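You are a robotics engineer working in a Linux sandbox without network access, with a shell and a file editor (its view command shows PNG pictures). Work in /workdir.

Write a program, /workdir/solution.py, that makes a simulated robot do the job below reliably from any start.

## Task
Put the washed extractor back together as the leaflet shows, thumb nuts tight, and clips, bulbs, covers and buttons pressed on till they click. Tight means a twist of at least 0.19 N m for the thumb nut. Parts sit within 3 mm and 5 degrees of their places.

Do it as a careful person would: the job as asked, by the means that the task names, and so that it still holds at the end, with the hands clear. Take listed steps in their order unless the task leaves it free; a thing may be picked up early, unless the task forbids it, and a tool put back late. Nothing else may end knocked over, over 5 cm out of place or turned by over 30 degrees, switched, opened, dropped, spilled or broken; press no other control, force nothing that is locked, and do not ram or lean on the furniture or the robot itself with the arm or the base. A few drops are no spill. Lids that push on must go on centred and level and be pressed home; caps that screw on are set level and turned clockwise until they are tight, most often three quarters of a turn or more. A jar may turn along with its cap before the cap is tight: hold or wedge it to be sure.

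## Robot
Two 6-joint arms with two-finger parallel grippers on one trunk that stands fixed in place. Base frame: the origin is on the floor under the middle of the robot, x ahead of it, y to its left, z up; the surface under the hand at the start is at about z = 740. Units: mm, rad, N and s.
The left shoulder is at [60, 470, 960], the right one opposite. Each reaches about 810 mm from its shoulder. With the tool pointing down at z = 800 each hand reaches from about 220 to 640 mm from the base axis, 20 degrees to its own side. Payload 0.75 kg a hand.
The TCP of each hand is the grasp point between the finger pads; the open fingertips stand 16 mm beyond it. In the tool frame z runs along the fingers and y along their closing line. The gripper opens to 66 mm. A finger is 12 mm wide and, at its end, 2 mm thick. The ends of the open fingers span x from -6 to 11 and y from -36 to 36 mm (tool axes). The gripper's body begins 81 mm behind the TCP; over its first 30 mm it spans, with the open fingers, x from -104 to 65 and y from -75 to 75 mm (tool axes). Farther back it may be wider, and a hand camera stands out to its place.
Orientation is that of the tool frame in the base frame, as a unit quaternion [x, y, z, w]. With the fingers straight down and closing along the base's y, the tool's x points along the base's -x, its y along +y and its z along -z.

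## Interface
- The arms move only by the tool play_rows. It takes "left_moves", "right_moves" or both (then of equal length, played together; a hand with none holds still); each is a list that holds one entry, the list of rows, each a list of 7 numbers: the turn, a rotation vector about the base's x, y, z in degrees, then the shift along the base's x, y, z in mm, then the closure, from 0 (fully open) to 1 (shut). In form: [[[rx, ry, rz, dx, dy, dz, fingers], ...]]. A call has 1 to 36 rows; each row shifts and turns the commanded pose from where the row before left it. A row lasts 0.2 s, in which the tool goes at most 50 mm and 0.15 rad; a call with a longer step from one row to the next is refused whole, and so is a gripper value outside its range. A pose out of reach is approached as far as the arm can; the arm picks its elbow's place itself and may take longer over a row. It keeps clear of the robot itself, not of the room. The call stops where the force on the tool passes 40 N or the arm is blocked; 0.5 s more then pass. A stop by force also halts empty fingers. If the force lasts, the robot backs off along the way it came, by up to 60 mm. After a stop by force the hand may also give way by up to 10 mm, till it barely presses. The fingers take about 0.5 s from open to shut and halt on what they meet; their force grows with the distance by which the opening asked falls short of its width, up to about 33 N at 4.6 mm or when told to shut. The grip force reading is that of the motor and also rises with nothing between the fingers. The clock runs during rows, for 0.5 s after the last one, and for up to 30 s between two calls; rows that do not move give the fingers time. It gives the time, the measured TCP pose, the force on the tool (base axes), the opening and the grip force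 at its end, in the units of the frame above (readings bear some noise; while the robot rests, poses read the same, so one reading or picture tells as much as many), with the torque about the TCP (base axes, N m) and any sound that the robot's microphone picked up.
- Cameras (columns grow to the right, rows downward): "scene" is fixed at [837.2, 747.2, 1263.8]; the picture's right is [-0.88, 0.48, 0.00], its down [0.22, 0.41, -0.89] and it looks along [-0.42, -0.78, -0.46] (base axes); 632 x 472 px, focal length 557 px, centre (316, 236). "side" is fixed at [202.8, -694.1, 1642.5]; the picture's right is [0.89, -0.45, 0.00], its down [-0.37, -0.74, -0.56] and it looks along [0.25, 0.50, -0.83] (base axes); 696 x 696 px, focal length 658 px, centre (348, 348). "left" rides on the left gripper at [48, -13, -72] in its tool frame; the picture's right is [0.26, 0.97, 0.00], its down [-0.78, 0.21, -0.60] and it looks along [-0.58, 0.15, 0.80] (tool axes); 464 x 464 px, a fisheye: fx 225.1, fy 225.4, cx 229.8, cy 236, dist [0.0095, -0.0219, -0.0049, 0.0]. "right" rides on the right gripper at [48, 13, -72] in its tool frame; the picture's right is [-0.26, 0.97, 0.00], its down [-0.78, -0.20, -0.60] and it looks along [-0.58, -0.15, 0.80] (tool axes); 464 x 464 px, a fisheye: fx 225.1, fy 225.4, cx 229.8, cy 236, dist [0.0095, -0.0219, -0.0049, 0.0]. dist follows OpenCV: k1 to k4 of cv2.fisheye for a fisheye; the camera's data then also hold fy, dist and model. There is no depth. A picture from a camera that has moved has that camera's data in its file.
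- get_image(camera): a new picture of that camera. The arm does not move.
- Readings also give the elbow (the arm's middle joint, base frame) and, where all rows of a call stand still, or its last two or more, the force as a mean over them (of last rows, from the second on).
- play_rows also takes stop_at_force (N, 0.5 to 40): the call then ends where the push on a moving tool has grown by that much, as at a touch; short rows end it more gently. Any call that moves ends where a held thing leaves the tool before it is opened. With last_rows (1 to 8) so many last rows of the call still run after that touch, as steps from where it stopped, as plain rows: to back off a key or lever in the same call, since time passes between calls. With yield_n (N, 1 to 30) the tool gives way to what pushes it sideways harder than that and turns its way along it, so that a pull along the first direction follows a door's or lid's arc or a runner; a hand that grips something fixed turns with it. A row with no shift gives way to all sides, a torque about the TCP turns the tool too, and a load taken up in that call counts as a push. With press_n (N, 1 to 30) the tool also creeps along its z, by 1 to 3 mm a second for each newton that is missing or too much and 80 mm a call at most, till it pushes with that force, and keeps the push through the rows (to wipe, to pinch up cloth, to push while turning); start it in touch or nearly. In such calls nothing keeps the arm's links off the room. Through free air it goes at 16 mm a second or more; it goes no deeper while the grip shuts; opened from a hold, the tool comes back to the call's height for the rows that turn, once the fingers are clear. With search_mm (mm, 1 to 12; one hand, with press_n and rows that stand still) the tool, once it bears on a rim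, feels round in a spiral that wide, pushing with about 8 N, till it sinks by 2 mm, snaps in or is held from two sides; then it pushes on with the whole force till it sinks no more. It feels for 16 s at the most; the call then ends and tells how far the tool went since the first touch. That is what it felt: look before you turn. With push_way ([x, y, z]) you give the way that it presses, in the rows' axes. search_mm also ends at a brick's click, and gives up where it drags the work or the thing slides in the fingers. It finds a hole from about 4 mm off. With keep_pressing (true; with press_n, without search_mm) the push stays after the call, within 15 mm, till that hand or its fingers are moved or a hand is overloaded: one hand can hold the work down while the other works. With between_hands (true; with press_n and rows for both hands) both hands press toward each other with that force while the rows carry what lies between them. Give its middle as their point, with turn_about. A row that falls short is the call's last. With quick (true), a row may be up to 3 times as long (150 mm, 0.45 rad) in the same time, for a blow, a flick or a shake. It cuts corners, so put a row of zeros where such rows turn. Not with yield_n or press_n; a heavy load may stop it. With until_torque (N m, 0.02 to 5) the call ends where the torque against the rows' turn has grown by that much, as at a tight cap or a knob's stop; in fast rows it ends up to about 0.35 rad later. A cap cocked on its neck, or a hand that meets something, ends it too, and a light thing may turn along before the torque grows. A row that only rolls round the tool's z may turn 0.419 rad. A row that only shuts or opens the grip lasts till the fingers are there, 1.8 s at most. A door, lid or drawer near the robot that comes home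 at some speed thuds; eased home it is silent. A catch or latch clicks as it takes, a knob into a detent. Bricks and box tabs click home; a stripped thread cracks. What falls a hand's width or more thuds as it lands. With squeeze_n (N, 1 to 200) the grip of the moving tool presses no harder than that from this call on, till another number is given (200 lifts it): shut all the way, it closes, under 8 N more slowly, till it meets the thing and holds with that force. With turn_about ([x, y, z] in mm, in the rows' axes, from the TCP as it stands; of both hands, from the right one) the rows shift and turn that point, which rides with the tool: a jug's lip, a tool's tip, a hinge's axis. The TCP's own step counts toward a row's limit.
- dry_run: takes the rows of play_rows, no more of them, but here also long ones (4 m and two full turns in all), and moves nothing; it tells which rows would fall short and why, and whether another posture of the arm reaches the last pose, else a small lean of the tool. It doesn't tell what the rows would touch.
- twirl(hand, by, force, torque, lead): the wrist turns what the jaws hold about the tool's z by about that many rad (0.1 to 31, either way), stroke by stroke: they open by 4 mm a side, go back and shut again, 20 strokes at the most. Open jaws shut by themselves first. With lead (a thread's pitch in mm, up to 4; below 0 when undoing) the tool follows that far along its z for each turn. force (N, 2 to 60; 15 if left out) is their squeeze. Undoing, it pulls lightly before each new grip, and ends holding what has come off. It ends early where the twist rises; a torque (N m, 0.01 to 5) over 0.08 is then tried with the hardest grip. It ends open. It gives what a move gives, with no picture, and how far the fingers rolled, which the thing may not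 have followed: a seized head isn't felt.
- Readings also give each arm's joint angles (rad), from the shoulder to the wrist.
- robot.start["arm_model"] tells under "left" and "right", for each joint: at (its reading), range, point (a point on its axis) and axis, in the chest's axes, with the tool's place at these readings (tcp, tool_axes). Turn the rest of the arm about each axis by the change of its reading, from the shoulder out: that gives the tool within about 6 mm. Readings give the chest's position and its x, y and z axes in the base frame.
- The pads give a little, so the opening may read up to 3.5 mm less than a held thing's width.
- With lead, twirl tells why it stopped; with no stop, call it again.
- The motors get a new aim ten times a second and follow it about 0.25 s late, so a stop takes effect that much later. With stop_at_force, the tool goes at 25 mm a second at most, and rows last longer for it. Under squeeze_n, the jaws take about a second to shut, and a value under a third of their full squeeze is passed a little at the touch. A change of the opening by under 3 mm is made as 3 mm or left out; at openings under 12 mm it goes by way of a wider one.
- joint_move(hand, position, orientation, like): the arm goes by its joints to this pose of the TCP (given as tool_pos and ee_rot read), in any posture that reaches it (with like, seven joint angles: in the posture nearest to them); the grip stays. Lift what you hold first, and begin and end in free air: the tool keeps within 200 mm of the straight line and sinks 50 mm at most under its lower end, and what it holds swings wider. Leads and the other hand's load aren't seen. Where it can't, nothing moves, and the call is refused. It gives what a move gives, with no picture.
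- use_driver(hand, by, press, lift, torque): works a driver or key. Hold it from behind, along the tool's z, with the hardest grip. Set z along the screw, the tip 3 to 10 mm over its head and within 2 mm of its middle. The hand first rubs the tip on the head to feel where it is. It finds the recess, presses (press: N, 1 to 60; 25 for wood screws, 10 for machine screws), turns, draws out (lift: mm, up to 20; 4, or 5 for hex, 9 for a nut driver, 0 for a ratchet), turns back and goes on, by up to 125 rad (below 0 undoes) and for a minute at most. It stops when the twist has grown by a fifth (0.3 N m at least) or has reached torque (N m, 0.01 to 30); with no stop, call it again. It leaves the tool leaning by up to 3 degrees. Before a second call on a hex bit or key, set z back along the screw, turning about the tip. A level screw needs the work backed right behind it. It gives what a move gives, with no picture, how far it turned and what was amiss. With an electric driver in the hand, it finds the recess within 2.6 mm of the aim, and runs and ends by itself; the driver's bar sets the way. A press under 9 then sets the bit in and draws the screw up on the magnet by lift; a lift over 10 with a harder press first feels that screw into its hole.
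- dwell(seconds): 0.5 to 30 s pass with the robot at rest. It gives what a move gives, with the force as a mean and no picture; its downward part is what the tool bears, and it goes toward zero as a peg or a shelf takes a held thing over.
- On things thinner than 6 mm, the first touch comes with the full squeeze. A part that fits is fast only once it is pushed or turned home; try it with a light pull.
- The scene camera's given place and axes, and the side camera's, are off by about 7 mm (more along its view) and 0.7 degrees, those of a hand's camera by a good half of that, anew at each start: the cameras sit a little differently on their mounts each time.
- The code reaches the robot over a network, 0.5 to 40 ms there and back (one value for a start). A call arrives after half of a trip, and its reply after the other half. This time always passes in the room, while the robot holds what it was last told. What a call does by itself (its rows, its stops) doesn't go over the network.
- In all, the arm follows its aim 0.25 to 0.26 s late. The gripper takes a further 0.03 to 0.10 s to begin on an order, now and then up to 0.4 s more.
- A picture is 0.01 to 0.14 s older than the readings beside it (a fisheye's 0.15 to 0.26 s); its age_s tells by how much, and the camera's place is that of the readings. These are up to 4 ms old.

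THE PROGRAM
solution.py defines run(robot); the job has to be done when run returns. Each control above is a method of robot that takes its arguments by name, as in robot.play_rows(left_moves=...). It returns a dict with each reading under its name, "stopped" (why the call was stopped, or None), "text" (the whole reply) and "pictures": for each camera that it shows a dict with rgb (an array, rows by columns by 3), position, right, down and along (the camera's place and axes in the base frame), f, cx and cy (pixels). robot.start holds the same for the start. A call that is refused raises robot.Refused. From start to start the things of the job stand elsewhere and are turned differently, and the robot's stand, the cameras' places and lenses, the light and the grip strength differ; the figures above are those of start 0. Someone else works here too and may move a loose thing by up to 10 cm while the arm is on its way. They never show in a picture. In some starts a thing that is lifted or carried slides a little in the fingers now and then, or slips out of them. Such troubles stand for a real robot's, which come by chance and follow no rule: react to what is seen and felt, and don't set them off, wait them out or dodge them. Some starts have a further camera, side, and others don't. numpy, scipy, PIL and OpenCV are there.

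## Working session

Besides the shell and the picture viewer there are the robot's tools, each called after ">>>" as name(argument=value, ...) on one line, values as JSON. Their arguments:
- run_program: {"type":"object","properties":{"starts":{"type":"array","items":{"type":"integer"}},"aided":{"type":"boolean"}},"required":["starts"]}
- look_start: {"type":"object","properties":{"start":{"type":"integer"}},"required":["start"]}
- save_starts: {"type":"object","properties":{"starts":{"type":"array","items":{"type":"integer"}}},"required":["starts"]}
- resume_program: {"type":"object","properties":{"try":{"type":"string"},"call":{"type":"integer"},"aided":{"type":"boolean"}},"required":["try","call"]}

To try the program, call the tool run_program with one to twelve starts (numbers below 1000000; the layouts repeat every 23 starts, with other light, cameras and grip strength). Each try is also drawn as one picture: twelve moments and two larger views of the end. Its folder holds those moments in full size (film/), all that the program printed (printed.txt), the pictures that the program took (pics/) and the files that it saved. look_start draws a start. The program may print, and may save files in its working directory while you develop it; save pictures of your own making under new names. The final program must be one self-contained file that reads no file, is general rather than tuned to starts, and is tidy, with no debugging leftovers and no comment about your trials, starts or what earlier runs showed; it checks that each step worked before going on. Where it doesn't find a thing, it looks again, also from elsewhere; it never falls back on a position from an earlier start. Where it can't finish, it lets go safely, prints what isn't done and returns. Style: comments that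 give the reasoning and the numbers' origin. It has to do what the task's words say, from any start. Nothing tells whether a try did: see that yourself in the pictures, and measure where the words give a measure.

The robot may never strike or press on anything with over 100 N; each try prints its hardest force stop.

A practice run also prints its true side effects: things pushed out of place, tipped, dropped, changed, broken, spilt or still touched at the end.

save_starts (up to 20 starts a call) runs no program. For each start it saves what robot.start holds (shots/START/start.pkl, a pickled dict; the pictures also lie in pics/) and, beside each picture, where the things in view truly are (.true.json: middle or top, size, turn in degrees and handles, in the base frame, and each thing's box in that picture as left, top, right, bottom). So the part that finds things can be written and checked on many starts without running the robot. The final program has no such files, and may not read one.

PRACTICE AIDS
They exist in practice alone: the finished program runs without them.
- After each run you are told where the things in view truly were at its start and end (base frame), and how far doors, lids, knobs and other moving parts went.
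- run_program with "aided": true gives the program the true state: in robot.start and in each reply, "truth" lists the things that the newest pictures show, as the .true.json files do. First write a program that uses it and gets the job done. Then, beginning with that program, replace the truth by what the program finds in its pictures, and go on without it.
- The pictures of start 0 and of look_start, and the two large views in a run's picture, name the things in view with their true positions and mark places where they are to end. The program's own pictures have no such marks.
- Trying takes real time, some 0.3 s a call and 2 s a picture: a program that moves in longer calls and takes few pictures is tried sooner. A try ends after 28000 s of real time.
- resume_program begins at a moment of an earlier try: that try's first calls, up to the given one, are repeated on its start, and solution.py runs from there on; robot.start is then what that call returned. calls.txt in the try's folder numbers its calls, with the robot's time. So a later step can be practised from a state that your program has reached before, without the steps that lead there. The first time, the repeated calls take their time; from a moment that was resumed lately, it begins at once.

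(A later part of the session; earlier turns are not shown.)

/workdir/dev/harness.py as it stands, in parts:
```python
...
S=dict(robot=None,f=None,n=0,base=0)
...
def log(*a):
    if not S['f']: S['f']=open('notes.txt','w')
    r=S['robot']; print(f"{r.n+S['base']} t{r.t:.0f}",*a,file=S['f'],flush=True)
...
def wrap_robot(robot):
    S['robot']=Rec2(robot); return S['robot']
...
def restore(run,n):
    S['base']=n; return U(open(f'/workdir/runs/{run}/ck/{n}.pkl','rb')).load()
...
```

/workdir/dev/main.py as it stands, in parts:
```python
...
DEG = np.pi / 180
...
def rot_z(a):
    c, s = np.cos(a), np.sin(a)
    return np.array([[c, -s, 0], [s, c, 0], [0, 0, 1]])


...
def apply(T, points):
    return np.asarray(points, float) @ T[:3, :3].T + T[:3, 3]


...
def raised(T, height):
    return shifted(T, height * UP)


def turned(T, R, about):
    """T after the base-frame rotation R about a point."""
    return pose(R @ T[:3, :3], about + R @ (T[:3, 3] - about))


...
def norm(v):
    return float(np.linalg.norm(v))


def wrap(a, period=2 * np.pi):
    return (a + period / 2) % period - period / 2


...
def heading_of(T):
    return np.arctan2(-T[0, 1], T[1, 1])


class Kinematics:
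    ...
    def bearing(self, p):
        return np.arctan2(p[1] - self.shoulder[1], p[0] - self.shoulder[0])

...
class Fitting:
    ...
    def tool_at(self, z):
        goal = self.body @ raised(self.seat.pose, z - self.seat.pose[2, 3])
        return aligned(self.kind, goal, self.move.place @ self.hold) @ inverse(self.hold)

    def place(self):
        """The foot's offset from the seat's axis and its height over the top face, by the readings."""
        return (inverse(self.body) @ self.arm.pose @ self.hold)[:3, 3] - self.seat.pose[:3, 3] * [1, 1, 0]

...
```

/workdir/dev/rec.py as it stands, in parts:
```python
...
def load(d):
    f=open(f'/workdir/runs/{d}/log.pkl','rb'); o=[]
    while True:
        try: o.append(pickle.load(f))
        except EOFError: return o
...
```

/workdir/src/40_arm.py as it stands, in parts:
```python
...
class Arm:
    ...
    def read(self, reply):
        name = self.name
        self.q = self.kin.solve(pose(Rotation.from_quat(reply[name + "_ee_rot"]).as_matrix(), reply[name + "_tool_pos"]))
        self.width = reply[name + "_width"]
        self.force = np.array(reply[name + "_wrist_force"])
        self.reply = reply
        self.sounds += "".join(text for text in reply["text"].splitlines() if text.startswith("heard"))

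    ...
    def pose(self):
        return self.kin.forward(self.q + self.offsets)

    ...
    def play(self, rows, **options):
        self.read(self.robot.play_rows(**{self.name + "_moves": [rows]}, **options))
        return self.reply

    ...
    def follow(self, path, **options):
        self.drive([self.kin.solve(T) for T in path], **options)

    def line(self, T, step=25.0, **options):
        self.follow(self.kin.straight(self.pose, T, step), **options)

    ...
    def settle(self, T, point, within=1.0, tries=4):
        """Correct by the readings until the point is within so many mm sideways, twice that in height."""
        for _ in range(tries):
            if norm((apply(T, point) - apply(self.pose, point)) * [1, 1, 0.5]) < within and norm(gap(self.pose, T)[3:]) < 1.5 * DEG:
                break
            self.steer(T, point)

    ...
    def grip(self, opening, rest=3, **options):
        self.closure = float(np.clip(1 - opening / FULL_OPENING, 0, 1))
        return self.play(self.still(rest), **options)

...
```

```bash
cd /workdir; cat src/80_job.py solution.py dev/harness.py; cat tools/brief.sh tools/build.sh
```

```text
# ----------------------------------------------------------------------------------------------
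# The job
# ----------------------------------------------------------------------------------------------

CRUISE = TABLE + BODY_HEIGHT + 62  # over the lamp covers, with room for the arm's sag
NO_LOAD = np.zeros((0, 3))


class Setback(Exception):
    """Something didn't work out; the scene is up to date and the step can be planned anew."""


class Job:
    def __init__(self, robot):
        self.robot, self.scene = robot, None
        self.arms = [Arm(robot, name) for name in ("left", "right")]

    def look_round(self):
        body = locate_body(self.arms, self.robot)
        pictures, body = survey(self.arms, body)
        leaflet = find_leaflet(pictures, body)
        things = [(BODY, body), (LEAFLET, leaflet)]
        self.scene = Scene(body, leaflet, Ground(pictures, things))
        self.scene.loose = pool([s for picture in pictures for s in look_at_all(picture, COUNTS, things)], COUNTS)

    # ---- moving about

    def route(self, arm, start, goal, points, obstacles):
        """Up, across over everything and down again; nearer to the shoulder if the leaflet is in the way."""
        def lifted(T, back=0):
            T = shifted(T, -back * toward(arm.kin.bearing(T[:3, 3])))
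            return arm.within_reach(raised(T, max(0, CRUISE - apply(T, points)[:, 2].min())), 2)

        def upright(T):
            return lifted(pose(tool_axes(heading_of(T), 0), arm.kin.shoulder + arm.kin.wrist(T) - arm.kin.hand * UP))

        best = None
        for straighten in (False, True):
            for back in (0, 50, 110, 180):
                ends = [lifted(start, back), lifted(goal, back)]
                stops = [lifted(start), ends[0], *map(upright, ends[:2 * straighten]), ends[1], lifted(goal)]
                across = [lifted(T) for A, B in zip(stops, stops[1:]) if norm(gap(A, B)) > 0.01 for T in arm.kin.swing(A, B)]
                flaws = sum((arm.kin.solve(T)[4] < 10 * DEG) + (room(obstacles, apply(T, points), np.full(len(points), 12.0), 0) < 0) for T in across)
                if best is None or flaws < best[0]:
                    best = flaws, arm.kin.straight(start, stops[0], 35) + across + arm.kin.straight(stops[-1], goal, 35)
                if not flaws:
                    return best[1]
        return best[1]

    def travel(self, arm, goal, load=NO_LOAD, skip=None):
        for other in self.arms:
            if other is not arm and norm(gap(other.pose, other.parking)[:3]) > 40:
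                self.travel(other, other.parking)
        points = np.vstack([hand_cloud(max(arm.width, 30))[0], load])
        arm.follow(self.route(arm, arm.pose, arm.within_reach(goal, 0), points, self.scene.obstacles(skip)))

    # ---- picking

    def find(self, arm, part):
        """Look for a loose part where it was last seen, and round about."""
        picture, things = arm.look(), self.scene.things(part)
        seen = fit_resting(picture, part.kind, part.pose, things, (10, 6, 4, 3, 2))
        if seen.merit < 0.6:
            others = [p for p in self.scene.loose if p is not part and p.kind is part.kind]
            near = [s for s in detect(picture, [part.kind], part.middle, 160, things) if not any(overlap(s, p) for p in others)]
            seen = max([seen, *near], key=lambda s: s.merit)
        note(arm, picture, "find", (part.kind, seen.pose), merit=seen.merit, moved=gap(part.pose, aligned(part.kind, seen.pose, part.pose)))
        if seen.merit < 0.35:
            raise Setback(f"the {part.kind.name} isn't where it was")
        return aligned(part.kind, seen.pose, part.pose)

    def pick(self, part, move):
        """Gives the part's pose in the tool frame."""
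        arm, hold = move.arm, inverse(move.pick) @ part.pose
        tool = move.pick
        arm.closure = 1 - min(1, (move.width + 16) / FULL_OPENING)
        for height in (75, 28):
            if height == 75:
                self.travel(arm, raised(tool, height))
            else:
                arm.line(raised(tool, height))
                arm.settle(raised(tool, height), PAD, 3.0, 1)
            before, part.pose = part.pose, self.find(arm, part)
            if norm(gap(before, part.pose) * [1, 1, 1, 60, 60, 60]) > 12:
                raise Setback(f"the {part.kind.name} has moved")
            tool = part.pose @ inverse(hold)
        arm.steer(tool, PAD)
        arm.settle(tool, PAD, 1.0, 3)
        hold[[0, 2], 3] = (inverse(arm.pose) @ part.pose)[[0, 2], 3]
        arm.grip(0, 4, squeeze_n=15 if part.kind is BULB else 200)
        note(arm, None, "grip", off=gap(tool, arm.pose), width=arm.width, force=arm.reply[arm.name + "_grip_force"])
        arm.line(raised(arm.pose, 26))
        return hold

    # ---- placing

    def sight(self, arm, part, hold):
        """The held part's pose in the tool frame and the body's pose, from one picture."""
        picture, kind, scene = arm.look(), part.kind, self.scene
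        guess = picture.tool @ hold
        fit = Fit(picture, guess, kind.edges(picture, (), kind not in (COVER, GUARD, GREASE)), (6, 4, 3, 2, 2), guess,
                  [2, 0.7, 2, 0.7 * DEG, 1.5 * DEG, 1 * DEG], picture.tool[:3, :3])
        things = [(kind.solids, fit.pose)] + [(k.solids, T) for k, T in scene.parts(part)]
        body = fit_body(picture, scene.body, [3] * 3 + [0.4 * DEG] * 3, (7, 4, 3, 2, 2), things)
        seen = inverse(picture.tool) @ fit.pose
        note(arm, picture, "sight", (kind, fit.pose), body.pose, held=fit.support, slid=np.r_[(seen - hold)[:3, 3], to_rotvec(seen[:3, :3] @ hold[:3, :3].T)],
             body=body.support, n=body.count, off=gap(scene.body, body.pose))
        return seen, body.pose

    def release(self, arm, width):
        arm.grip(min(FULL_OPENING, width + 14))
        arm.line(raised(arm.pose, 28))


class Fitting:
    """A held part on its way into its seat."""

    def __init__(self, job, part, move, hold, seat):
        self.job, self.part, self.move, self.hold, self.seat = job, part, move, hold, seat
        self.arm, self.kind, self.body = move.arm, part.kind, job.scene.body

    def tool_at(self, z):
        goal = self.body @ raised(self.seat.pose, z - self.seat.pose[2, 3])
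        return aligned(self.kind, goal, self.move.place @ self.hold) @ inverse(self.hold)

    def place(self):
        """The foot's offset from the seat's axis and its height over the top face, by the readings."""
        return (inverse(self.body) @ self.arm.pose @ self.hold)[:3, 3] - self.seat.pose[:3, 3] * [1, 1, 0]

    def look(self):
        self.hold, self.body = self.job.sight(self.arm, self.part, self.hold)

    def offer(self):
        """Bring the part just over the mouth of its seat."""
        arm, mouth = self.arm, self.seat.mouth
        self.job.travel(arm, self.tool_at(mouth + 30), apply(self.hold, self.kind.rims[::3, :3]), self.part)
        self.look()
        for height in (13, 4):
            arm.steer(self.tool_at(mouth + height), self.hold[:3, 3])
            if height == 13:
                arm.settle(self.tool_at(mouth + height), self.hold[:3, 3], 2.0, 2)
                self.look()
        arm.settle(self.tool_at(mouth + 3), self.hold[:3, 3], 0.8, 4)

    def lower(self, depth):
        """Go down step by step, steering; gives the height at which the part stops."""
        z = self.place()[2]
        while z > depth + 1.5:
            before = z
            self.arm.steer(self.tool_at(max(z - 8, depth - 2)), self.hold[:3, 3])
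            z = self.place()[2]
            note(self.arm, None, "lower", at=self.place())
            if z > before - 1.5:
                break
        return z


import sys; sys.path.insert(0,'/workdir/dev')
from harness import *
def where(f,tag):
    arm=f.arm; P=arm.pose@f.hold; G=aligned(f.kind,f.body@f.seat.pose,P); g=gap(G,P); g[2]+=f.seat.pose[2,3]
    note(arm,None,tag,at=g,w=arm.width,Fz=arm.force[2])
def seen(job,arm,seat,part,z0=None):
    pic=arm.look(); sc=job.scene; k=seat.kind; T=raised(seat.pose,z0-seat.pose[2,3]) if z0 else seat.pose
    b=fit_body(pic,sc.body,[3]*3+[.4*DEG]*3,(7,4,3,2,2),[(k.solids,sc.body@T)]+[(q.solids,P) for q,P in sc.parts(part)]).pose
    f=Fit(pic,b@T,k.edges(pic,[(BODY,b)] if seat.pose[2,3]>=0 else [],k not in(COVER,GUARD,GREASE)),(10,6,4,3,2),b@T,[.5,.5,5,.01,.01,.02]); at=(inverse(b)@f.pose)[:3,3]-seat.pose[:3,3]*[1,1,0]
    note(arm,pic,'after',(k,f.pose),b,at=at,sup=f.support); return at[2],b
def run(robot):
    robot=wrap_robot(robot); job=Job(robot); job.look_round(); sc=job.scene
    log(len(sc.loose),[(p.kind.name,p.pose[:2,3].round().tolist(),round(float(p.merit),2)) for p in sc.loose if p.merit<.6]); save(job,'survey')
    for step in STEPS:
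        seats=list(step); tries=0
        while seats:
            p,s,m=choose(job,seats); relay=False
            if p and not m: m=Planner(sc,job.arms,p,sc.body@s.pose).relayed(); relay=True
            if not m or tries>4: log('skip',s.kind.name); seats.remove(s); continue
            arm=m.arm; log('MOVE',s.kind.name,arm.name,round(np.arcsin(-m.pick[2,0])/DEG),round(np.arcsin(-m.place[2,0])/DEG),round(m.cost),'RELAY'*relay)
            try: hold=job.pick(p,m)
            except Setback as e: log('setback',e); tries+=1; continue
            if relay:
                tries+=1; T=aligned(p.kind,m.goal,m.place@hold)@inverse(hold)
                job.travel(arm,raised(T,25),apply(hold,p.kind.rims[::3,:3]),p); arm.steer(raised(T,8),PAD); arm.steer(raised(T,-1),PAD); arm.settle(raised(T,-1),PAD,1.5,1)
                note(arm,None,'rest',off=gap(T,arm.pose)); p.pose=m.goal; job.release(arm,m.width); continue
            f=Fitting(job,p,m,hold,s); f.offer(); where(f,'offered'); save(f,'offered'); arm.sounds=''
            snap=s.kind in(CLIP,BULB,COVER,*BUTTONS.values()); zs=s.pose[2,3]
            z=f.lower(s.mouth-6 if s.kind is NUT else zs)
            if z>max(s.mouth-3.5,zs+2.5) or (not snap and s.kind is not NUT and z>zs+2.5):
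                arm.press(8,3); where(f,'searched')
            if snap and 'snap' not in arm.sounds: arm.press(25); where(f,'pressed')
            if s.kind is NUT:
                arm.press(6); where(f,'pressed'); T=arm.pose; save(f,'nut on')
                if T[2,2]<-.99:
                    for k in range(9):
                        r=robot.twirl(hand=arm.name,by=6.28,force=20,lead=1.0); arm.read(r); arm.closure=1-arm.width/66; where(f,'twirled'); seen(job,arm,s,p,s.mouth-6)
            arm.play(arm.still(1),press_n=1,push_way=[0,0,-1])
            job.release(arm,m.width); z,b=seen(job,arm,s,p,s.mouth-6 if s.kind is NUT else None)
            if snap and 'snap' not in arm.sounds:
                R=arm.pose[:3,:3] if s.kind is not BULB else tool_axes(heading_of(arm.pose),0)
                tip=np.array([4+5*np.clip(-3*R[2,0],-1,1),0,16]); top=apply(b@s.pose,(0,0,s.kind.height+z-zs)); T=pose(R,top-R@tip)
                arm.closure=1.0; job.travel(arm,raised(T,25)); arm.steer(raised(T,8),tip); arm.settle(raised(T,4),tip,1); arm.steer(raised(T,-3),tip); arm.press(28); note(arm,None,'pushed',off=gap(T,arm.pose),Fz=arm.force[2])
                arm.line(raised(arm.pose,35)); arm.grip(50); seen(job,arm,s,p)
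            sc.loose.remove(p); sc.fitted.append(Sighting(s.kind,s.pose,1)); seats.remove(s); save(job,s.kind.name)
    for a in job.arms: job.travel(a,a.parking)
"""dev only: notes, overlays, checkpoints"""
import os; os.environ['OPENBLAS_NUM_THREADS']='1'
import sys,pickle,glob,time,traceback,itertools; sys.path.insert(0,'/workdir/dev')
import main
from main import *
from rec import Rec
cv2.setNumThreads(1); np.set_printoptions(precision=1,suppress=True,linewidth=220)
S=dict(robot=None,f=None,n=0,base=0)
def fmt(v):
    if isinstance(v,np.ndarray):
        if v.shape==(6,): v=v/[1,1,1,DEG,DEG,DEG]
        return '['+' '.join(f'{x:.1f}' for x in v.ravel())+']'
    return f'{v:.2f}' if isinstance(v,(float,np.floating)) else str(v)
def log(*a):
    if not S['f']: S['f']=open('notes.txt','w')
    r=S['robot']; print(f"{r.n+S['base']} t{r.t:.0f}",*a,file=S['f'],flush=True)
def note(arm,picture,tag,part=None,body_pose=None,**kw):
    log(arm.name[0] if arm else '-',tag,part[0].name if part else '',' '.join(f'{k}={fmt(v)}' for k,v in kw.items()))
    if picture is not None:
        im=cv2.resize(picture.raw[...,::-1],None,fx=2,fy=2,interpolation=cv2.INTER_CUBIC)
        def dots(P,col):
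            if len(P):
                for u in picture.pixels(P[:,:3]): cv2.circle(im,tuple(((u+.5)*2-.5).round().astype(int)),1,col,-1)
        if part:
            for E,t in part[0].edges(picture)(part[1]): dots(apply(part[1],E[:,:3]),(0,0,255))
        if body_pose is not None:
            P=apply(body_pose,TOP_EDGES[:,:3]); dots(P[picture.sees(P)],(0,200,0))
        os.makedirs('o',exist_ok=True); cv2.imwrite(f"o/{S['robot'].n+S['base']:04d}_{tag}.jpg",im)
main.note=note
class Rec2(Rec):
    def __getattr__(s,name):
        call=Rec.__getattr__(s,name)
        def c(**kw):
            r=call(**kw)
            if name!='get_image':
                ex=[l for l in r['text'].split('\n') if l.strip() and not l.startswith(('time_s','left_','right_','chest','left joints','right joints','stops so far'))]
                if ex: log('   >',' | '.join(ex).replace('; the commanded pose is now the measured one','').replace(' tool went since the first touch','')[:300])
            return r
        return c
def wrap_robot(robot):
    S['robot']=Rec2(robot); return S['robot']
KINDS={k.name:k for k in COUNTS}
class P(pickle.Pickler):
    def persistent_id(s,o):
        if isinstance(o,Kind): return ('kind',o.name)
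        if isinstance(o,Rec): return ('robot',)
        if isinstance(o,Seat): return ('seat',[x for st in STEPS for x in st].index(o))
class U(pickle.Unpickler):
    def persistent_load(s,i): return KINDS[i[1]] if i[0]=='kind' else S['robot'] if i[0]=='robot' else [x for st in STEPS for x in st][i[1]]
def save(job,tag):
    n=S['robot'].n+S['base']; os.makedirs('ck',exist_ok=True)
    with open(f'ck/{n}.pkl','wb') as f: P(f).dump(job)
    log('== checkpoint',tag)
def restore(run,n):
    S['base']=n; return U(open(f'/workdir/runs/{run}/ck/{n}.pkl','rb')).load()
def choose(job,seats):
    sc=job.scene; kind=seats[0].kind; parts=[p for p in sc.loose if p.kind is kind]
    if not parts: return None,seats[0],None
    Pl={(p,s):Planner(sc,job.arms,p,sc.body@s.pose) for p in parts for s in seats}; M={k:v.direct() for k,v in Pl.items()}
    c=lambda k:M[k].cost if M[k] else 250+.1*norm(k[0].pose[:3,3]-Pl[k].goal[:3,3])
    pairs=min((list(zip(ps,seats)) for ps in itertools.permutations(parts,min(len(seats),len(parts)))),key=lambda ps:sum(map(c,ps)))
    p,s=min(pairs,key=c); return p,s,M[p,s]
#!/bin/bash
# brief.sh RUN [more grep -v patterns]
r=$1; shift
grep -v -e checkpoint -e ' find ' -e ' sight ' "$@" /workdir/runs/$r/notes.txt | sed 's/stopped in row . ([a-z]* hand): it sank.*/sank/; s/ force=.*//; s/-0\.0/0/g; s/  */ /g' | cut -d' ' -f1,3- | awk '{ if ($3=="lower") {printf "%s", (l? "":$1" lower") substr($0,index($0,"at=")+3); l=1} else {if(l) print ""; l=0; print substr($0,1,230)} }'
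#!/bin/bash
cd /workdir; cat src/*.py > dev/main.py; python3 -c "import sys; sys.path.insert(0,'dev'); import main"
```

```bash
cd /workdir; ls runs; grep -n "nut on" runs/009_*/notes.txt runs/008_*/notes.txt; tools/brief.sh 009_start3 -e ' grip ' | cut -c1-200 | head -150
```

```text
003_start0
004_start10
004_start3
004_start4
005_start10
005_start3
006_start26
007_start0
007_start1
007_start10
007_start11
007_start2
007_start3
007_start4
007_start5
007_start6
007_start7
007_start8
007_start9
008_start1
008_start4
009_start0
009_start3
runs/009_start0/notes.txt:34:121 t180 == checkpoint nut on
runs/009_start0/notes.txt:91:190 t422 == checkpoint nut on
runs/009_start0/notes.txt:106:217 t474 == checkpoint nut on
runs/009_start3/notes.txt:38:128 t189 == checkpoint nut on
runs/009_start3/notes.txt:99:203 t585 == checkpoint nut on
runs/009_start3/notes.txt:113:228 t625 == checkpoint nut on
64 19 []
64 MOVE impeller left 0 0 84 RELAY
68 setback the impeller has moved
68 MOVE impeller left 0 0 85 RELAY
79 l rest off=[-3.9 -0.1 -1.5 0.9 -1.0 0.1]
81 MOVE impeller right 8 8 51 
100 r offered at=[1.3 -1.3 1.2 -0.5 -0.4 0] w=20.50 Fz=-1.40
101 lower[-0.5 -1.1 -3.8][-0.1 0.3 -11.9][0 0.5 -19.1][-0.4 0.4 -27.0][-0.5 0.5 -34.6]
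109 r after impeller at=[0.3 -0.3 -36.5] sup=0.79
109 MOVE thumb nut right 8 8 40 
125 r offered at=[-0.3 -0.4 -3.7 0.8 -0.2 0.0] w=23.40 Fz=-3.50
126 lower[-0.1 1.1 -10.0][-0.5 1.4 -10.6]
128 r pressed at=[1.8 0.1 -14.1 1.0 -0.7 0.0] w=23.40 Fz=8.10
129 > stopped: the force on the tool changed by as much as was asked | fingers rolled: 2.653 | strokes: 4
129 r twirled at=[0.3 4.6 -16.4 -4.5 10.5 0.0] w=65.90 Fz=-2.40
130 r after thumb nut at=[0.6 0 -12.0] sup=0.79
131 > stopped: the force on the tool changed by as much as was asked | fingers rolled: 0.017 | strokes: 1
131 r twirled at=[1.7 2.0 -23.4 -5.3 10.6 0.0] w=65.60 Fz=-1.10
132 r after thumb nut at=[0.3 -0.3 -12.0] sup=0.79
133 > stopped: the force on the tool changed by as much as was asked | fingers rolled: 0.017 | strokes: 1
133 r twirled at=[5.4 -0.5 -23.9 -6.0 10.1 0] w=63.40 Fz=2.20
134 r after thumb nut at=[0.2 -0.3 -11.8] sup=0.85
135 > stopped: the force on the tool changed by as much as was asked | fingers rolled: 0.0 | strokes: 0
135 r twirled at=[7.4 -0.1 -24.7 -6.3 9.4 0] w=61.40 Fz=2.00
136 r after thumb nut at=[0.1 -0.3 -11.9] sup=0.81
137 > stopped: the force on the tool changed by as much as was asked | fingers rolled: 0.0 | strokes: 0
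137 r twirled at=[9.2 -0.3 -27.3 -7.3 9.4 0.0] w=57.60 Fz=1.20
138 r after thumb nut at=[-0.1 -0.2 -11.6] sup=0.77
139 r twirled at=[18.9 1.5 -36.0 -8.4 7.6 0.0] w=13.10 Fz=3.80
140 r after thumb nut at=[-0.3 -0.2 -11.7] sup=0.69
141 r twirled at=[24.0 2.9 -33.9 -8.8 6.5 0.0] w=0.00 Fz=1.10
142 r after thumb nut at=[-0.3 -0.4 -12.0] sup=0.69
143 > fingers rolled: 0.0 | strokes: 0 | stopped: the jaws are shut, and hold nothing
143 r twirled at=[24.0 2.9 -33.9 -8.8 6.5 0.0] w=0.00 Fz=2.00
144 r after thumb nut at=[-0.2 -0.3 -11.7] sup=0.69
145 > fingers rolled: 0.0 | strokes: 0 | stopped: the jaws are shut, and hold nothing
145 r twirled at=[24.0 2.9 -34.0 -8.8 6.5 0.0] w=0.00 Fz=1.80
146 r after thumb nut at=[-0.2 -0.3 -11.7] sup=0.66
150 r after thumb nut at=[0 -0.5 -11.9] sup=0.93
150 MOVE guard right 0 0 50 
151 > right hand out of reach, approached as far as the arm can: row 3 (row 3: joint 6 at its end (1 is at the shoulder); short by 26.0 mm and 0.017 rad)
152 setback the guard isn't where it was
152 MOVE guard right 0 0 50 
171 r offered at=[-0.2 0.2 16.7 0.5 0 0.0] w=22.70 Fz=-2.30
172 lower[-1.0 -0.3 12.0][-0.2 -0.6 3.9][-0.5 -0.2 3.5]
175 > the right: [0.6, 0.9, -0.3]
175 r searched at=[-1.1 0.7 3.3 1.2 0.2 0.2] w=22.70 Fz=12.10
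179 r after guard at=[0.0 -0.5 3.3] sup=0.87
179 MOVE thumb nut right -20 -20 79 
200 r offered at=[0.9 0.6 14.8 -0.1 0.2 0.0] w=24.00 Fz=1.50
201 lower[0.2 -0.4 13.6]
202 > the right: [0.7, 0.9, -4.5] | sank
202 r searched at=[-0.9 -0.6 9.6 -1.0 2.3 0.0] w=23.40 Fz=-2.30
203 r pressed at=[-1.6 -1.0 9.3 -1.0 2.5 0] w=23.40 Fz=8.10
207 r after thumb nut at=[0.5 -1.3 10.4] sup=0.94
207 MOVE thumb nut left -20 -20 90 
225 l offered at=[-0.4 -0.1 17.1 0.1 -0.4 0] w=24.00 Fz=0.70
226 lower[-0.5 0.4 11.4][0.6 -0.8 8.2]
228 l pressed at=[0.5 0.9 8.1 0.1 -0.4 0.0] w=24.00 Fz=8.00
232 l after thumb nut at=[0.4 -0.3 8.6] sup=0.90
232 MOVE charcoal filter right 0 0 35 
247 r offered at=[-0.3 0.0 4.1 -1.4 0.3 0.1] w=7.00 Fz=1.50
248 lower[0.0 0.3 -0.6][-0.3 -0.4 -11.6][-0.3 -0.4 -20.6][-0.2 -0.8 -27.8][-0.1 0.1 -31.7]
256 r after charcoal filter at=[-0.1 -2.5 -29.5] sup=1.00
256 MOVE charcoal filter left 15 15 76 
277 l offered at=[-0.9 -0.5 2.8 0.1 0.2 0] w=7.00 Fz=-1.00
278 lower[1.0 1.7 -0.8][-0.6 0.5 -9.8][-1.4 -0.6 -18.7][0.2 0.5 -26.3][-0.3 0.3 -31.5]
286 l after charcoal filter at=[0.0 -0.5 -30.1] sup=0.89
286 MOVE grease filter right 0 0 28 
301 r offered at=[0.3 -0.3 1.7 -0.3 0.3 -0.4] w=7.00 Fz=-0.10
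302 lower[1.0 0.0 -7.7]
306 r after grease filter at=[-0.5 -1.7 -0.1] sup=1.00
306 MOVE grease filter left 15 15 71 
322 l offered at=[-0.1 0.4 2.1 0.6 0.3 -0.1] w=7.00 Fz=-0.40
323 lower[2.2 0.7 0.0][0.8 -0.3 -6.3]
328 l after grease filter at=[0.7 -2.1 -0.7] sup=1.00
328 MOVE clip right 0 0 24 
343 r offered at=[-0.7 -0.2 13.4 -0.1 -0.4 0.0] w=14.70 Fz=3.00
344 lower[-0.6 -0.3 5.7][-0.4 1.1 0.5]
346 > heard: snap
346 r pressed at=[2.2 1.5 -4.5 0.5 -1.2 0.0] w=14.70 Fz=26.40
350 r after clip at=[0.0 -0.3 -1.4] sup=0.95
350 MOVE clip left 0 0 32 
367 l offered at=[-0.2 0.4 13.5 -0.2 -0.5 0.0] w=15.00 Fz=2.80
368 lower[0.2 0.0 5.5][-0.5 0.8 -0.6]
370 > heard: snap
370 l pressed at=[1.9 -0.5 -4.8 -1.1 -1.3 0] w=15.00 Fz=27.60
374 l after clip at=[0.2 -0.2 -1.7] sup=0.86
374 MOVE bulb left 25 -65 123 
388 l offered at=[0.7 0.1 12.0 0.6 -0.1 0.0] w=15.00 Fz=2.60
389 lower[-0.9 -2.6 3.8][1.1 -3.0 2.2][1.1 -2.8 2.1]
392 l pressed at=[2.8 -0.6 -5.6 0.9 -0.8 0] w=15.40 Fz=26.90
396 l after bulb at=[-0.2 -0.6 -0.5] sup=0.50
401 l pushed off=[0.3 -5.8 -1.1 2.2 -0.1 0.4] Fz=30.50
404 l after bulb at=[-0.2 -1.2 -3.5] sup=0.70
404 MOVE bulb right -25 65 125 
421 r offered at=[0.2 0.5 11.7 0 -0.5 0.0] w=15.00 Fz=-0.60
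422 lower[-0.7 0.7 5.9][-0.9 0.5 2.6][-1.3 1.1 2.3]
425 r pressed at=[0.6 -2.1 -3.5 -0.6 -1.9 0.0] w=15.00 Fz=26.60
429 r after bulb at=[1.1 -1.1 2.5] sup=0.51
434 r pushed off=[0.0 -4.8 -2.7 1.0 0.1 0] Fz=29.60
437 r after bulb at=[0.8 -1.3 -1.0] sup=0.68
437 MOVE lamp cover right 0 0 22 
449 r offered at=[-0.3 0.2 10.4 0.4 -0.8 0] w=41.00 Fz=2.80
450 lower[0.1 -0.5 2.8][0.2 -0.6 0.6]
452 > heard: snap
452 r pressed at=[-0.2 0.6 -2.1 0.5 -1.1 0] w=40.60 Fz=25.00
456 r after lamp cover at=[-0.3 -1.4 -1.0] sup=0.89
456 MOVE lamp cover left 0 0 22 
476 l offered at=[-2.1 -0.4 8.9 -0.5 -1.2 0.0] w=41.60 Fz=0.00
477 lower[1.7 0.8 4.5][1.4 0.2 -0.4]
479 > heard: snap
479 l pressed at=[5.1 -1.7 -8.6 -0.4 -1.3 0] w=41.00 Fz=25.70
483 l after lamp cover at=[0.3 0.3 -2.1] sup=0.62
483 MOVE grease cup left -35 -35 118 
502 l offered at=[-1.6 -2.6 3.9 -0.9 0.3 0.3] w=32.60 Fz=-2.70
503 lower[-0.6 -2.0 -7.4][-0.5 -0.3 -15.8][1.1 0.7 -16.0]
509 l after grease cup at=[0.6 0.6 -14.1] sup=0.80
509 MOVE red button left -10 -10 67 
527 l offered at=[-0.5 0.1 16.6 -0.2 -0.1 0] w=18.90 Fz=-0.40
528 lower[0.4 0.4 9.6][0.4 0.3 3.3][-0.2 -0.4 -1.7]
531 > heard: snap
531 l pressed at=[-3.8 0 -9.2 0.1 1.1 0] w=18.90 Fz=27.30
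535 l after red button at=[2.2 2.2 4.5] sup=0.32
535 MOVE green button left 8 8 47 
552 l offered at=[-0.6 1.1 14.4 -0.2 0.2 0] w=18.20 Fz=3.00
553 lower[0.1 0.3 4.2][0.6 1.0 -0.2]
555 > heard: snap
555 l pressed at=[3.5 1.5 -6.2 -0.5 -1.2 0.0] w=18.60 Fz=24.30
557 > stopped in row 1 (left hand): the force on the tool passed its limit at 40 N (the readings are from after the stop)
559 l after green button at=[0 0.1 -2.5] sup=0.46
559 MOVE yellow button left 0 0 27 
575 l offered at=[0.6 -0.1 13.7 -0.7 0.6 0] w=18.90 Fz=0.60
576 lower[0.0 0.3 5.6][0.6 2.3 -1.2]
578 > heard: snap
578 l pressed at=[4.2 0.3 -6.5 -1.5 -0.7 0] w=18.60 Fz=27.20
582 l after yellow button at=[0.1 0.0 -2.4] sup=0.40
```

```bash
cd /workdir; ls runs/009_start3 | head -20; cat runs/009_start3/printed.txt | tail -30; cat dev/rec.py
```

```text
calls.txt
ck
film
film.png
log.pkl
notes.txt
o
pics
printed.txt
solution.py
import pickle,time,numpy as np
class Rec:
    """logging proxy: replies (without pixels) go to log.pkl, one pickle per call"""
    def __init__(s,robot,echo=False):
        s.r=robot; s.start=robot.start; s.Refused=robot.Refused; s.f=open('log.pkl','wb'); s.n=0; s.echo=echo; s.truth=robot.start.get('truth'); s.t=0; s.tag=''
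        pickle.dump(('start',{},robot.start,''),s.f)
    def __getattr__(s,name):
        def call(**kw):
            r=getattr(s.r,name)(**kw); s.n+=1; s.t=r.get('time_s',s.t)
            if r.get('truth'): s.truth=r['truth']
            pickle.dump((name,kw,{k:v for k,v in r.items() if k!="text" or name!="get_image"},s.tag),s.f); s.f.flush()
            if name!='get_image':
                ex=[l for l in r['text'].split('\n') if not l.startswith(('time_s','left_','right_','chest','left joints','right joints'))]
                if ex and s.echo: print(f'   [{s.n} {name} t={s.t}]',' | '.join(ex))
            return r
        return call
def load(d):
    f=open(f'/workdir/runs/{d}/log.pkl','rb'); o=[]
    while True:
        try: o.append(pickle.load(f))
        except EOFError: return o
class Replay:
    """gives the logged replies in order, whatever is asked"""
    def __init__(s,run):
        s.L=load(run); s.start=s.L[0][2]; s.i=0; s.Refused=RuntimeError; s.tag=''
    def __getattr__(s,name):
        def call(**kw):
            s.i+=1
            while s.L[s.i][0]!=name: s.i+=1
            return s.L[s.i][2]
        return call
    def things(s):
        out={}
        for n,kw,r,t in s.L[:s.i+1]:
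            for t in r.get('truth') or []: out[(t['name'],tuple(t['centre']))]=t
        return list(out.values())
```

```bash
cd /workdir; cp solution.py dev/exp_009.py; python3 - <<'E'
import sys; sys.path.insert(0,'dev')
from rec import load
L=load('009_start0')
for i in range(112,142):
    n,kw,r,t=L[i]
    if n=='get_image':
        print(i,[(t['centre'],{k:v for k,v in t.items() if k not in('name','centre','box','size')}) for t in r.get('truth',[]) if 'nut' in t['name'] and abs(t['centre'][2]-787)<25])
    else: print(i,n,{k:v for k,v in kw.items() if 'moves' not in k},r['time_s'],r['right_wrist_torque'],r['right_wrist_force'],r['right_width'])
print(L[122][2]['text'])
E
```

```text
112 play_rows {} 171.5 [-0.03, 0.07, 0.02] [0.6, 0.5, 2.6] 23.8
113 []
114 play_rows {} 172.6 [0.02, 0.07, 0.05] [1.8, 1.6, 1.2] 23.8
115 play_rows {} 173.7 [-0.05, 0.01, -0.08] [-3.7, -2.9, -0.2] 23.8
116 [([511.0, -147.0, 806.0], {'yaw': -61.0, 'tilt': 1, 'foot_top_z': [798.0, 814.0]})]
117 play_rows {} 174.6 [0.01, -0.13, -0.07] [-3.3, -2.1, 1.4] 23.8
118 play_rows {} 175.5 [-0.05, 0.08, -0.03] [0.8, 1.2, 1.3] 23.8
119 play_rows {} 176.4 [-0.08, 0.05, -0.04] [1.7, 1.1, 1.7] 23.8
120 play_rows {} 177.3 [-0.14, 0.02, -0.07] [1.1, 1.5, 4.0] 23.8
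121 play_rows {'press_n': 6, 'push_way': [0, 0, -1]} 180.2 [-0.06, -0.01, -0.07] [-1.0, 0.7, 7.6] 23.8
122 twirl {'hand': 'right', 'by': 6.28, 'force': 20, 'lead': 1.0} 209.1 [0.14, -0.16, 0.09] [-2.8, -2.3, 0.7] 23.9
123 [([512.0, -146.0, 787.0], {'yaw': 124.0, 'tilt': 0, 'foot_top_z': [779.0, 794.0]})]
124 twirl {'hand': 'right', 'by': 6.28, 'force': 20, 'lead': 1.0} 262.5 [-0.03, -0.11, 0.1] [-6.4, -5.2, -0.1] 38.0
125 [([512.0, -146.0, 786.0], {'yaw': 127.0, 'tilt': 0, 'foot_top_z': [778.0, 793.0]})]
126 twirl {'hand': 'right', 'by': 6.28, 'force': 20, 'lead': 1.0} 333.9 [0.02, -0.02, 0.03] [-5.3, -4.0, 1.3] 0.0
127 [([512.0, -146.0, 786.0], {'yaw': -3.0, 'tilt': 0, 'foot_top_z': [778.0, 793.0]})]
128 twirl {'hand': 'right', 'by': 6.28, 'force': 20, 'lead': 1.0} 335.9 [0.03, -0.01, -0.01] [-4.8, -2.8, 0.7] 0.0
129 [([512.0, -146.0, 786.0], {'yaw': -3.0, 'tilt': 0, 'foot_top_z': [778.0, 793.0]})]
130 twirl {'hand': 'right', 'by': 6.28, 'force': 20, 'lead': 1.0} 338.0 [0.02, -0.01, 0.0] [-3.8, -2.3, 1.4] 0.0
131 [([512.0, -146.0, 786.0], {'yaw': -3.0, 'tilt': 0, 'foot_top_z': [778.0, 793.0]})]
132 twirl {'hand': 'right', 'by': 6.28, 'force': 20, 'lead': 1.0} 340.0 [0.03, 0.01, 0.02] [-3.4, -2.0, -1.1] 0.0
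133 [([512.0, -146.0, 786.0], {'yaw': -3.0, 'tilt': 0, 'foot_top_z': [778.0, 793.0]})]
134 twirl {'hand': 'right', 'by': 6.28, 'force': 20, 'lead': 1.0} 342.1 [0.01, 0.0, -0.03] [-3.4, -2.0, -0.6] 0.0
135 [([512.0, -146.0, 786.0], {'yaw': -3.0, 'tilt': 0, 'foot_top_z': [778.0, 793.0]})]
136 twirl {'hand': 'right', 'by': 6.28, 'force': 20, 'lead': 1.0} 344.1 [0.01, -0.02, 0.0] [-3.1, -1.1, 0.4] 0.0
137 [([512.0, -146.0, 786.0], {'yaw': -3.0, 'tilt': 0, 'foot_top_z': [778.0, 793.0]})]
138 twirl {'hand': 'right', 'by': 6.28, 'force': 20, 'lead': 1.0} 346.1 [0.01, -0.03, 0.02] [-2.6, -2.3, -0.3] 0.0
139 [([512.0, -146.0, 786.0], {'yaw': -3.0, 'tilt': 0, 'foot_top_z': [778.0, 793.0]})]
140 play_rows {'press_n': 1, 'push_way': [0, 0, -1]} 346.9 [-0.04, 0.01, -0.02] [-3.7, -3.5, 0.5] 0.0
141 play_rows {} 348.2 [0.0, 0.11, -0.01] [2.5, 1.6, -0.4] 39.1
time_s: 209.1
left_tool_pos: [391.4, 496.4, 1000.7]
left_ee_rot: [-0.017, 0.999, 0.031, 0.007]
left_wrist_force: [1.2, 0.7, 0.1]
left_wrist_torque: [0.05, -0.02, -0.01]
left_width: 35.8
left_grip_force: 0.0
left_joint angles: [-0.044, -0.077, 0.0, 1.862, -0.063, 1.344, 0.003]
left_elbow: [96.0, 471.9, 1264.0]
right_tool_pos: [512.8, -151.0, 793.3]
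right_ee_rot: [0.834, 0.552, -0.023, 0.003]
right_wrist_force: [-2.8, -2.3, 0.7]
right_wrist_torque: [0.14, -0.16, 0.09]
right_width: 23.9
right_grip_force: 19.5
right_joint angles: [0.614, 0.944, 0.0, 0.946, -0.002, 1.295, 2.588]
right_elbow: [287.0, -310.2, 1087.2]
chest position: [0.0, 0.1, 959.9]
chest axes: [[1.0, 0.0, -0.0001], [0.0, 1.0, 0.0], [0.0001, 0.0, 1.0]]
fingers rolled: 3.037
strokes: 5
stopped: the arm has no room for the strokes
```

```bash
cd /workdir; cat > solution.py <<'E'
import sys; sys.path.insert(0,'/workdir/dev')
from harness import *
def nut_truth(robot,arm,axis):
    robot.get_image(camera=arm.name)
    c=[t for t in robot.truth if 'nut' in t['name'] and norm(np.array(t['centre'][:2])-axis[:2])<15]
    return [(t['centre'],t.get('yaw'),t.get('tilt')) for t in c]
def run(robot):
    robot=wrap_robot(robot); f=restore('009_start0',121); arm=f.arm; arm.read(robot.start); job=f.job
    axis=apply(f.body,f.seat.pose[:3,3]); point=f.hold[:3,3]
    log('start',f.place(),nut_truth(robot,arm,axis),arm.q/DEG)
    T0=f.tool_at(-13); h0=heading_of(T0); b=arm.kin.bearing(axis)
    def at(h,z): return raised(turned(T0,rot_z(h-h0),axis),z+13)
    def arc(a,c,z): return [at(h,z) for h in np.linspace(a,c,int(abs(a-c)/.14)+2)[1:]]
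    hi,lo=b+60*DEG,b-60*DEG; h=b+wrap(h0-b); z=-13.0
    for k in range(30):
        arm.grip(36,2); arm.follow(arc(h,hi,z)); arm.settle(at(hi,z),point,0.8,2); p0=f.place()
        arm.grip(0,3,squeeze_n=20); tq0=np.array(arm.reply['right_wrist_torque'])
        arm.follow(arc(hi,lo,z-.5),until_torque=.3); h=b+wrap(heading_of(arm.pose)-b)
        log(k,'before',p0,'after',f.place(),'turn',round((hi-h)/DEG),'tq',tq0[2],arm.reply['right_wrist_torque'][2],'F',arm.force,'w',arm.width,arm.reply['right_grip_force'],nut_truth(robot,arm,axis))
        z=max(z-.25,-17.5)
    arm.grip(40); arm.line(raised(arm.pose,50)); log(nut_truth(robot,arm,axis))
E
```

```text
(no output)
```

>>> resume_program(try="009_start0", call=121, aided=true)

```text
start 0: the program ran to its end; ended at 585 s after 213 calls; force stops 0; side effects: none; picture: runs/010_start0/film.png
truly, at the start (base frame, mm): countertop extractor middle [480.0, -145.0, 773.0], turned -91.0 degrees; fan impeller middle [352.0, 250.0, 758.0], turned -90.0 degrees; fan guard middle [387.0, -522.0, 754.0], turned -90.0 degrees; charcoal filter middle [570.0, 250.0, 755.0], turned -90.0 degrees; grease filter middle [570.0, 135.0, 755.0], turned -90.0 degrees; charcoal filter middle [570.0, -410.0, 755.0], turned -90.0 degrees; grease filter middle [570.0, -525.0, 755.0], turned -90.0 degrees; grease cup middle [462.0, 260.0, 760.0], turned -90.0 degrees; thumb nut middle [470.0, 160.0, 751.0], turned -90.0 degrees; thumb nut middle [470.0, -435.0, 751.0], turned -90.0 degrees; thumb nut middle [390.0, -427.0, 751.0], turned -140.0 degrees; filter clip middle [378.0, 376.0, 749.0], turned 174.0 degrees; plug-in bulb middle [516.0, 370.0, 748.0], turned 169.0 degrees; lamp cover middle [349.0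, 96.0, 761.0], turned 105.0 degrees; filter clip middle [268.0, -407.0, 749.0], turned 112.0 degrees; plug-in bulb middle [286.0, -337.0, 748.0], turned -28.0 degrees
truly, at the end (base frame, mm): countertop extractor middle [480.0, -145.0, 773.0], turned -91.0 degrees; fan impeller middle [513.0, -146.0, 770.0], turned -135.0 degrees; fan guard middle [387.0, -522.0, 754.0], turned -90.0 degrees; charcoal filter middle [570.0, 250.0, 755.0], turned -90.0 degrees; grease filter middle [570.0, 135.0, 755.0], turned -90.0 degrees; charcoal filter middle [570.0, -410.0, 755.0], turned -90.0 degrees; grease filter middle [570.0, -525.0, 755.0], turned -90.0 degrees; grease cup middle [462.0, 260.0, 760.0], turned -90.0 degrees; thumb nut middle [470.0, 160.0, 751.0], turned -90.0 degrees; thumb nut middle [512.0, -146.0, 781.0], turned -99.0 degrees; thumb nut middle [390.0, -427.0, 751.0], turned -140.0 degrees; filter clip middle [378.0, 376.0, 749.0], turned 174.0 degrees; plug-in bulb middle [516.0, 370.0, 748.0], turned 169.0 degrees; lamp cover middle [349.0, 96.0, 761.0], turned 105.0 degrees; filter clip middle [268.0, -407.0, 749.0], turned 112.0 degrees; plug-in bulb middle [286.0, -337.0, 748.0], turned -28.0 degrees
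```

```bash
cd /workdir; cut -c1-220 runs/010_start0/notes.txt; cat runs/010_start0/printed.txt | tail -5
```

```text
122 t0 start [ -0.4   1.  -13.2] [([512.0, -146.0, 787.0], -61.0, 0)] [35.3 54.8 52.5 -0.1 74.8  8.4]
128 t191 0 before [ -0.2   0.4 -13.5] after [ -0.1  -1.4 -11.7] turn 119 tq -0.04 0.13 F [-5.6 -5.   0.4] w 23.8 18.4 [([512.0, -146.0, 787.0], 173.0, 0)]
135 t203 1 before [ -0.3  -0.1 -13.7] after [  0.9   0.2 -13.2] turn 120 tq 0.04 0.12 F [ 2.3  1.6 -0.1] w 23.6 19.0 [([512.0, -146.0, 787.0], 52.0, 0)]
142 t216 2 before [ -0.3   0.1 -15.2] after [  0.1  -1.8 -13.4] turn 119 tq 0.05 0.1 F [-5.1 -4.4 -1.7] w 23.6 19.8 [([512.0, -146.0, 786.0], -68.0, 0)]
149 t228 3 before [  1.   -1.2 -15.8] after [ -0.1  -1.9 -13.2] turn 120 tq 0.03 0.15 F [-0.5  0.4 -1.9] w 23.6 18.0 [([512.0, -146.0, 786.0], 171.0, 0)]
156 t241 4 before [  0.1  -0.2 -14.4] after [  0.3  -1.2 -13.5] turn 120 tq 0.02 0.14 F [-3.8 -2.9  0.1] w 23.6 18.2 [([512.0, -146.0, 786.0], 52.0, 0)]
163 t253 5 before [  0.5  -0.8 -16.5] after [ -0.1  -1.9 -14.4] turn 120 tq 0.1 0.1 F [-6.  -3.4 -2.4] w 23.6 18.0 [([512.0, -146.0, 785.0], -68.0, 0)]
170 t266 6 before [  0.1  -0.7 -15.1] after [  0.3  -1.5 -13.7] turn 120 tq 0.05 0.1 F [1.1 0.6 0. ] w 23.6 19.3 [([512.0, -146.0, 785.0], 172.0, 0)]
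177 t278 7 before [ -1.6   1.  -12.9] after [  0.5  -0.2 -13. ] turn 120 tq 0.12 0.11 F [-2.7 -2.8 -1. ] w 23.6 18.0 [([512.0, -146.0, 785.0], 52.0, 0)]
184 t292 8 before [ -0.5   1.9 -13.2] after [  0.8   0.1 -13. ] turn 120 tq 0.05 0.14 F [-1.  -1.5 -0.4] w 23.8 17.7 [([512.0, -146.0, 784.0], -69.0, 0)]
191 t304 9 before [  0.   -0.1 -14.4] after [  1.1   1.  -14. ] turn 120 tq -0.14 0.09 F [ 2.8  1.1 -0.5] w 23.6 17.1 [([512.0, -146.0, 784.0], 171.0, 0)]
198 t317 10 before [  0.4  -1.1 -17.1] after [  0.7  -1.  -14.9] turn 119 tq 0.01 0.13 F [-5.6 -3.9 -3.9] w 23.6 19.4 [([512.0, -146.0, 784.0], 52.0, 0)]
205 t329 11 before [  0.3  -1.1 -16. ] after [  0.6  -0.5 -13.7] turn 120 tq 0.05 0.13 F [-6.5 -4.5 -0.6] w 23.8 18.5 [([512.0, -146.0, 783.0], -68.0, 0)]
212 t342 12 before [ -0.5  -0.6 -17.4] after [  0.2  -1.7 -16.2] turn 119 tq 0.04 0.13 F [-9.  -5.6 -2.8] w 23.6 19.6 [([512.0, -146.0, 783.0], 172.0, 0)]
219 t354 13 before [ -0.7   0.3 -14.9] after [  0.7   0.1 -15.3] turn 120 tq 0.06 0.11 F [-0.2 -0.7  0.3] w 23.6 18.2 [([512.0, -146.0, 783.0], 52.0, 0)]
226 t367 14 before [ -0.2  -0.8 -17.6] after [  0.1  -1.6 -17. ] turn 120 tq 0.07 0.11 F [ 0.1 -0.5 -1. ] w 23.8 17.7 [([512.0, -146.0, 782.0], -68.0, 0)]
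233 t379 15 before [  0.   -0.7 -17.8] after [  0.3  -2.  -17.1] turn 120 tq 0.09 0.13 F [-0.4  0.  -2. ] w 23.6 19.4 [([512.0, -146.0, 782.0], 172.0, 0)]
240 t392 16 before [ -0.1  -1.5 -17.9] after [ -0.   -2.3 -17. ] turn 120 tq 0.04 0.14 F [-3.1 -2.5 -0.1] w 23.6 17.9 [([512.0, -146.0, 782.0], 52.0, 0)]
247 t404 17 before [  1.1  -2.1 -19.6] after [ -0.   -2.  -17.8] turn 120 tq 0.06 0.13 F [-7.1 -5.  -2.3] w 23.6 17.5 [([512.0, -146.0, 781.0], -68.0, 0)]
254 t420 18 before [ -0.2  -1.  -19.7] after [ -3.5  -9.6 -15.3] turn 119 tq 0.07 0.0 F [-11.1  -3.9   1.1] w 21.4 17.9 [([512.0, -146.0, 781.0], -91.0, 0)]
261 t434 19 before [  0.2  -1.  -17.3] after [ -5.1 -14.7 -16.5] turn 119 tq 0.07 0.04 F [-11.7  -4.8   0.8] w 17.3 17.4 [([512.0, -146.0, 781.0], -93.0, 0)]
268 t449 20 before [  0.1  -0.2 -18.6] after [ -2.8  -9.7 -15.9] turn 119 tq 0.05 0.09 F [-1.5  1.5  0.1] w 22.1 19.1 [([512.0, -146.0, 781.0], -94.0, 0)]
275 t464 21 before [ -0.4   0.6 -16.2] after [ -5.1 -14.8 -17.4] turn 119 tq 0.05 0.01 F [-2.   3.6  2.8] w 17.1 17.5 [([512.0, -146.0, 781.0], -95.0, 0)]
281 t479    > stopped in row 16 (right hand): the held thing left the tool
282 t479 22 before [ -0.3   1.  -16.6] after [ -8.8 -19.3 -16.9] turn 118 tq 0.02 -0.01 F [-2.7 -1.4  0.8] w 0.0 25.7 [([512.0, -145.0, 781.0], -95.0, 0)]
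289 t494 23 before [  0.1  -1.6 -19.2] after [ -3.1  -8.1 -16.1] turn 119 tq 0.02 0.19 F [-2.2  1.6  0.3] w 22.7 18.9 [([512.0, -145.0, 781.0], -96.0, 0)]
296 t508 24 before [ -0.7  -0.2 -17.1] after [ -5.4 -14.5 -17.3] turn 119 tq 0.02 0.03 F [-1.3  3.4  2.7] w 16.7 16.5 [([512.0, -145.0, 781.0], -96.0, 0)]
303 t522 25 before [ -0.1   1.2 -18.3] after [ -5.4 -14.1 -16.8] turn 119 tq 0.09 0.03 F [-9.3 -2.8  1.2] w 16.9 18.5 [([512.0, -145.0, 781.0], -97.0, 0)]
309 t537    > stopped in row 17 (right hand): the held thing left the tool
310 t537 26 before [  0.1  -1.3 -18.7] after [ -8.8 -18.7 -15.4] turn 118 tq 0.02 -0.09 F [-0.2 -0.9  0.6] w 0.0 25.5 [([512.0, -145.0, 781.0], -98.0, 0)]
317 t552 27 before [ -1.1  -0.7 -18.3] after [ -5.4 -14.5 -16.3] turn 119 tq 0.09 0.02 F [-17.2  -8.1   0.6] w 16.7 17.7 [([512.0, -146.0, 781.0], -98.0, 0)]
323 t568    > stopped in row 17 (right hand): the held thing left the tool
324 t568 28 before [ -1.2  -0.7 -17.7] after [ -6.9 -20.  -17.6] turn 118 tq 0.0 -0.08 F [-4.1 -2.1  0.9] w 0.0 25.6 [([513.0, -145.0, 781.0], -99.0, 0)]
330 t582    > stopped in row 17 (right hand): the held thing left the tool
331 t582 29 before [ -0.2  -1.3 -18.5] after [ -7.1 -19.6 -18.2] turn 119 tq 0.19 -0.02 F [-1.7 -1.6  3.2] w 2.5 16.1 [([512.0, -146.0, 781.0], -99.0, 0)]
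334 t585 [([512.0, -146.0, 781.0], -99.0, 0)]
```

```bash
cd /workdir; cat > solution.py <<'E'
import sys; sys.path.insert(0,'/workdir/dev')
from harness import *
def nut_truth(robot,arm,axis):
    robot.get_image(camera=arm.name)
    c=[t for t in robot.truth if 'nut' in t['name'] and norm(np.array(t['centre'][:2])-axis[:2])<15]
    return [(t['centre'][2],t.get('yaw')) for t in c]
def run(robot):
    robot=wrap_robot(robot); f=restore('009_start0',121); S['base']=0; arm=f.arm; arm.read(robot.start); job=f.job
    axis=apply(f.body,f.seat.pose[:3,3]); point=f.hold[:3,3]
    log('start',f.place(),nut_truth(robot,arm,axis),arm.q/DEG)
    T0=f.tool_at(-13); h0=heading_of(T0); b=arm.kin.bearing(axis)
    def at(h,z): return raised(turned(T0,rot_z(h-h0),axis),z+13)
    def arc(a,c,z): return [at(h,z) for h in np.linspace(a,c,int(abs(a-c)/.14)+2)[1:]]
    hi,lo=b+60*DEG,b-60*DEG; h=b+wrap(heading_of(arm.pose)-b); z=-18.5
    for sq,n in ((8,11),(15,8),(200,10),(200,8)):
        arm.grip(36,2); arm.follow(arc(h,hi,z)); arm.settle(at(hi,z),point,0.8,2); p0=f.place()
        arm.grip(0,5,squeeze_n=sq); log('squeeze',sq,p0,f.place(),arm.reply['right_wrist_torque'][2])
        for k in range(n):
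            arm.play([[0,0,-4,0,0,0,1]],turn_about=(axis-np.array(arm.reply['right_tool_pos'])).tolist())
            h=b+wrap(heading_of(arm.pose)-b)
            log(k,f.place(),'turn',round((hi-h)/DEG,1),'tq',arm.reply['right_wrist_torque'],'F',arm.force,'w',arm.width,arm.reply['right_grip_force'],nut_truth(robot,arm,axis))
    for ut in (.1,.15,.2,.3):
        arm.grip(36,2); arm.follow(arc(h,hi,z)); arm.settle(at(hi,z),point,0.8,2); p0=f.place()
        arm.grip(0,5,squeeze_n=200); arm.play([[0,0,-3,0,0,0,1]]*12,until_torque=ut,turn_about=(axis-np.array(arm.reply['right_tool_pos'])).tolist()); h=b+wrap(heading_of(arm.pose)-b)
        log('until',ut,f.place(),'turn',round((hi-h)/DEG,1),'tq',arm.reply['right_wrist_torque'],'F',arm.force,'w',arm.width,arm.reply['right_grip_force'],nut_truth(robot,arm,axis))
    arm.grip(40); arm.line(raised(arm.pose,50)); log(nut_truth(robot,arm,axis))
E
```

```text
(no output)
```

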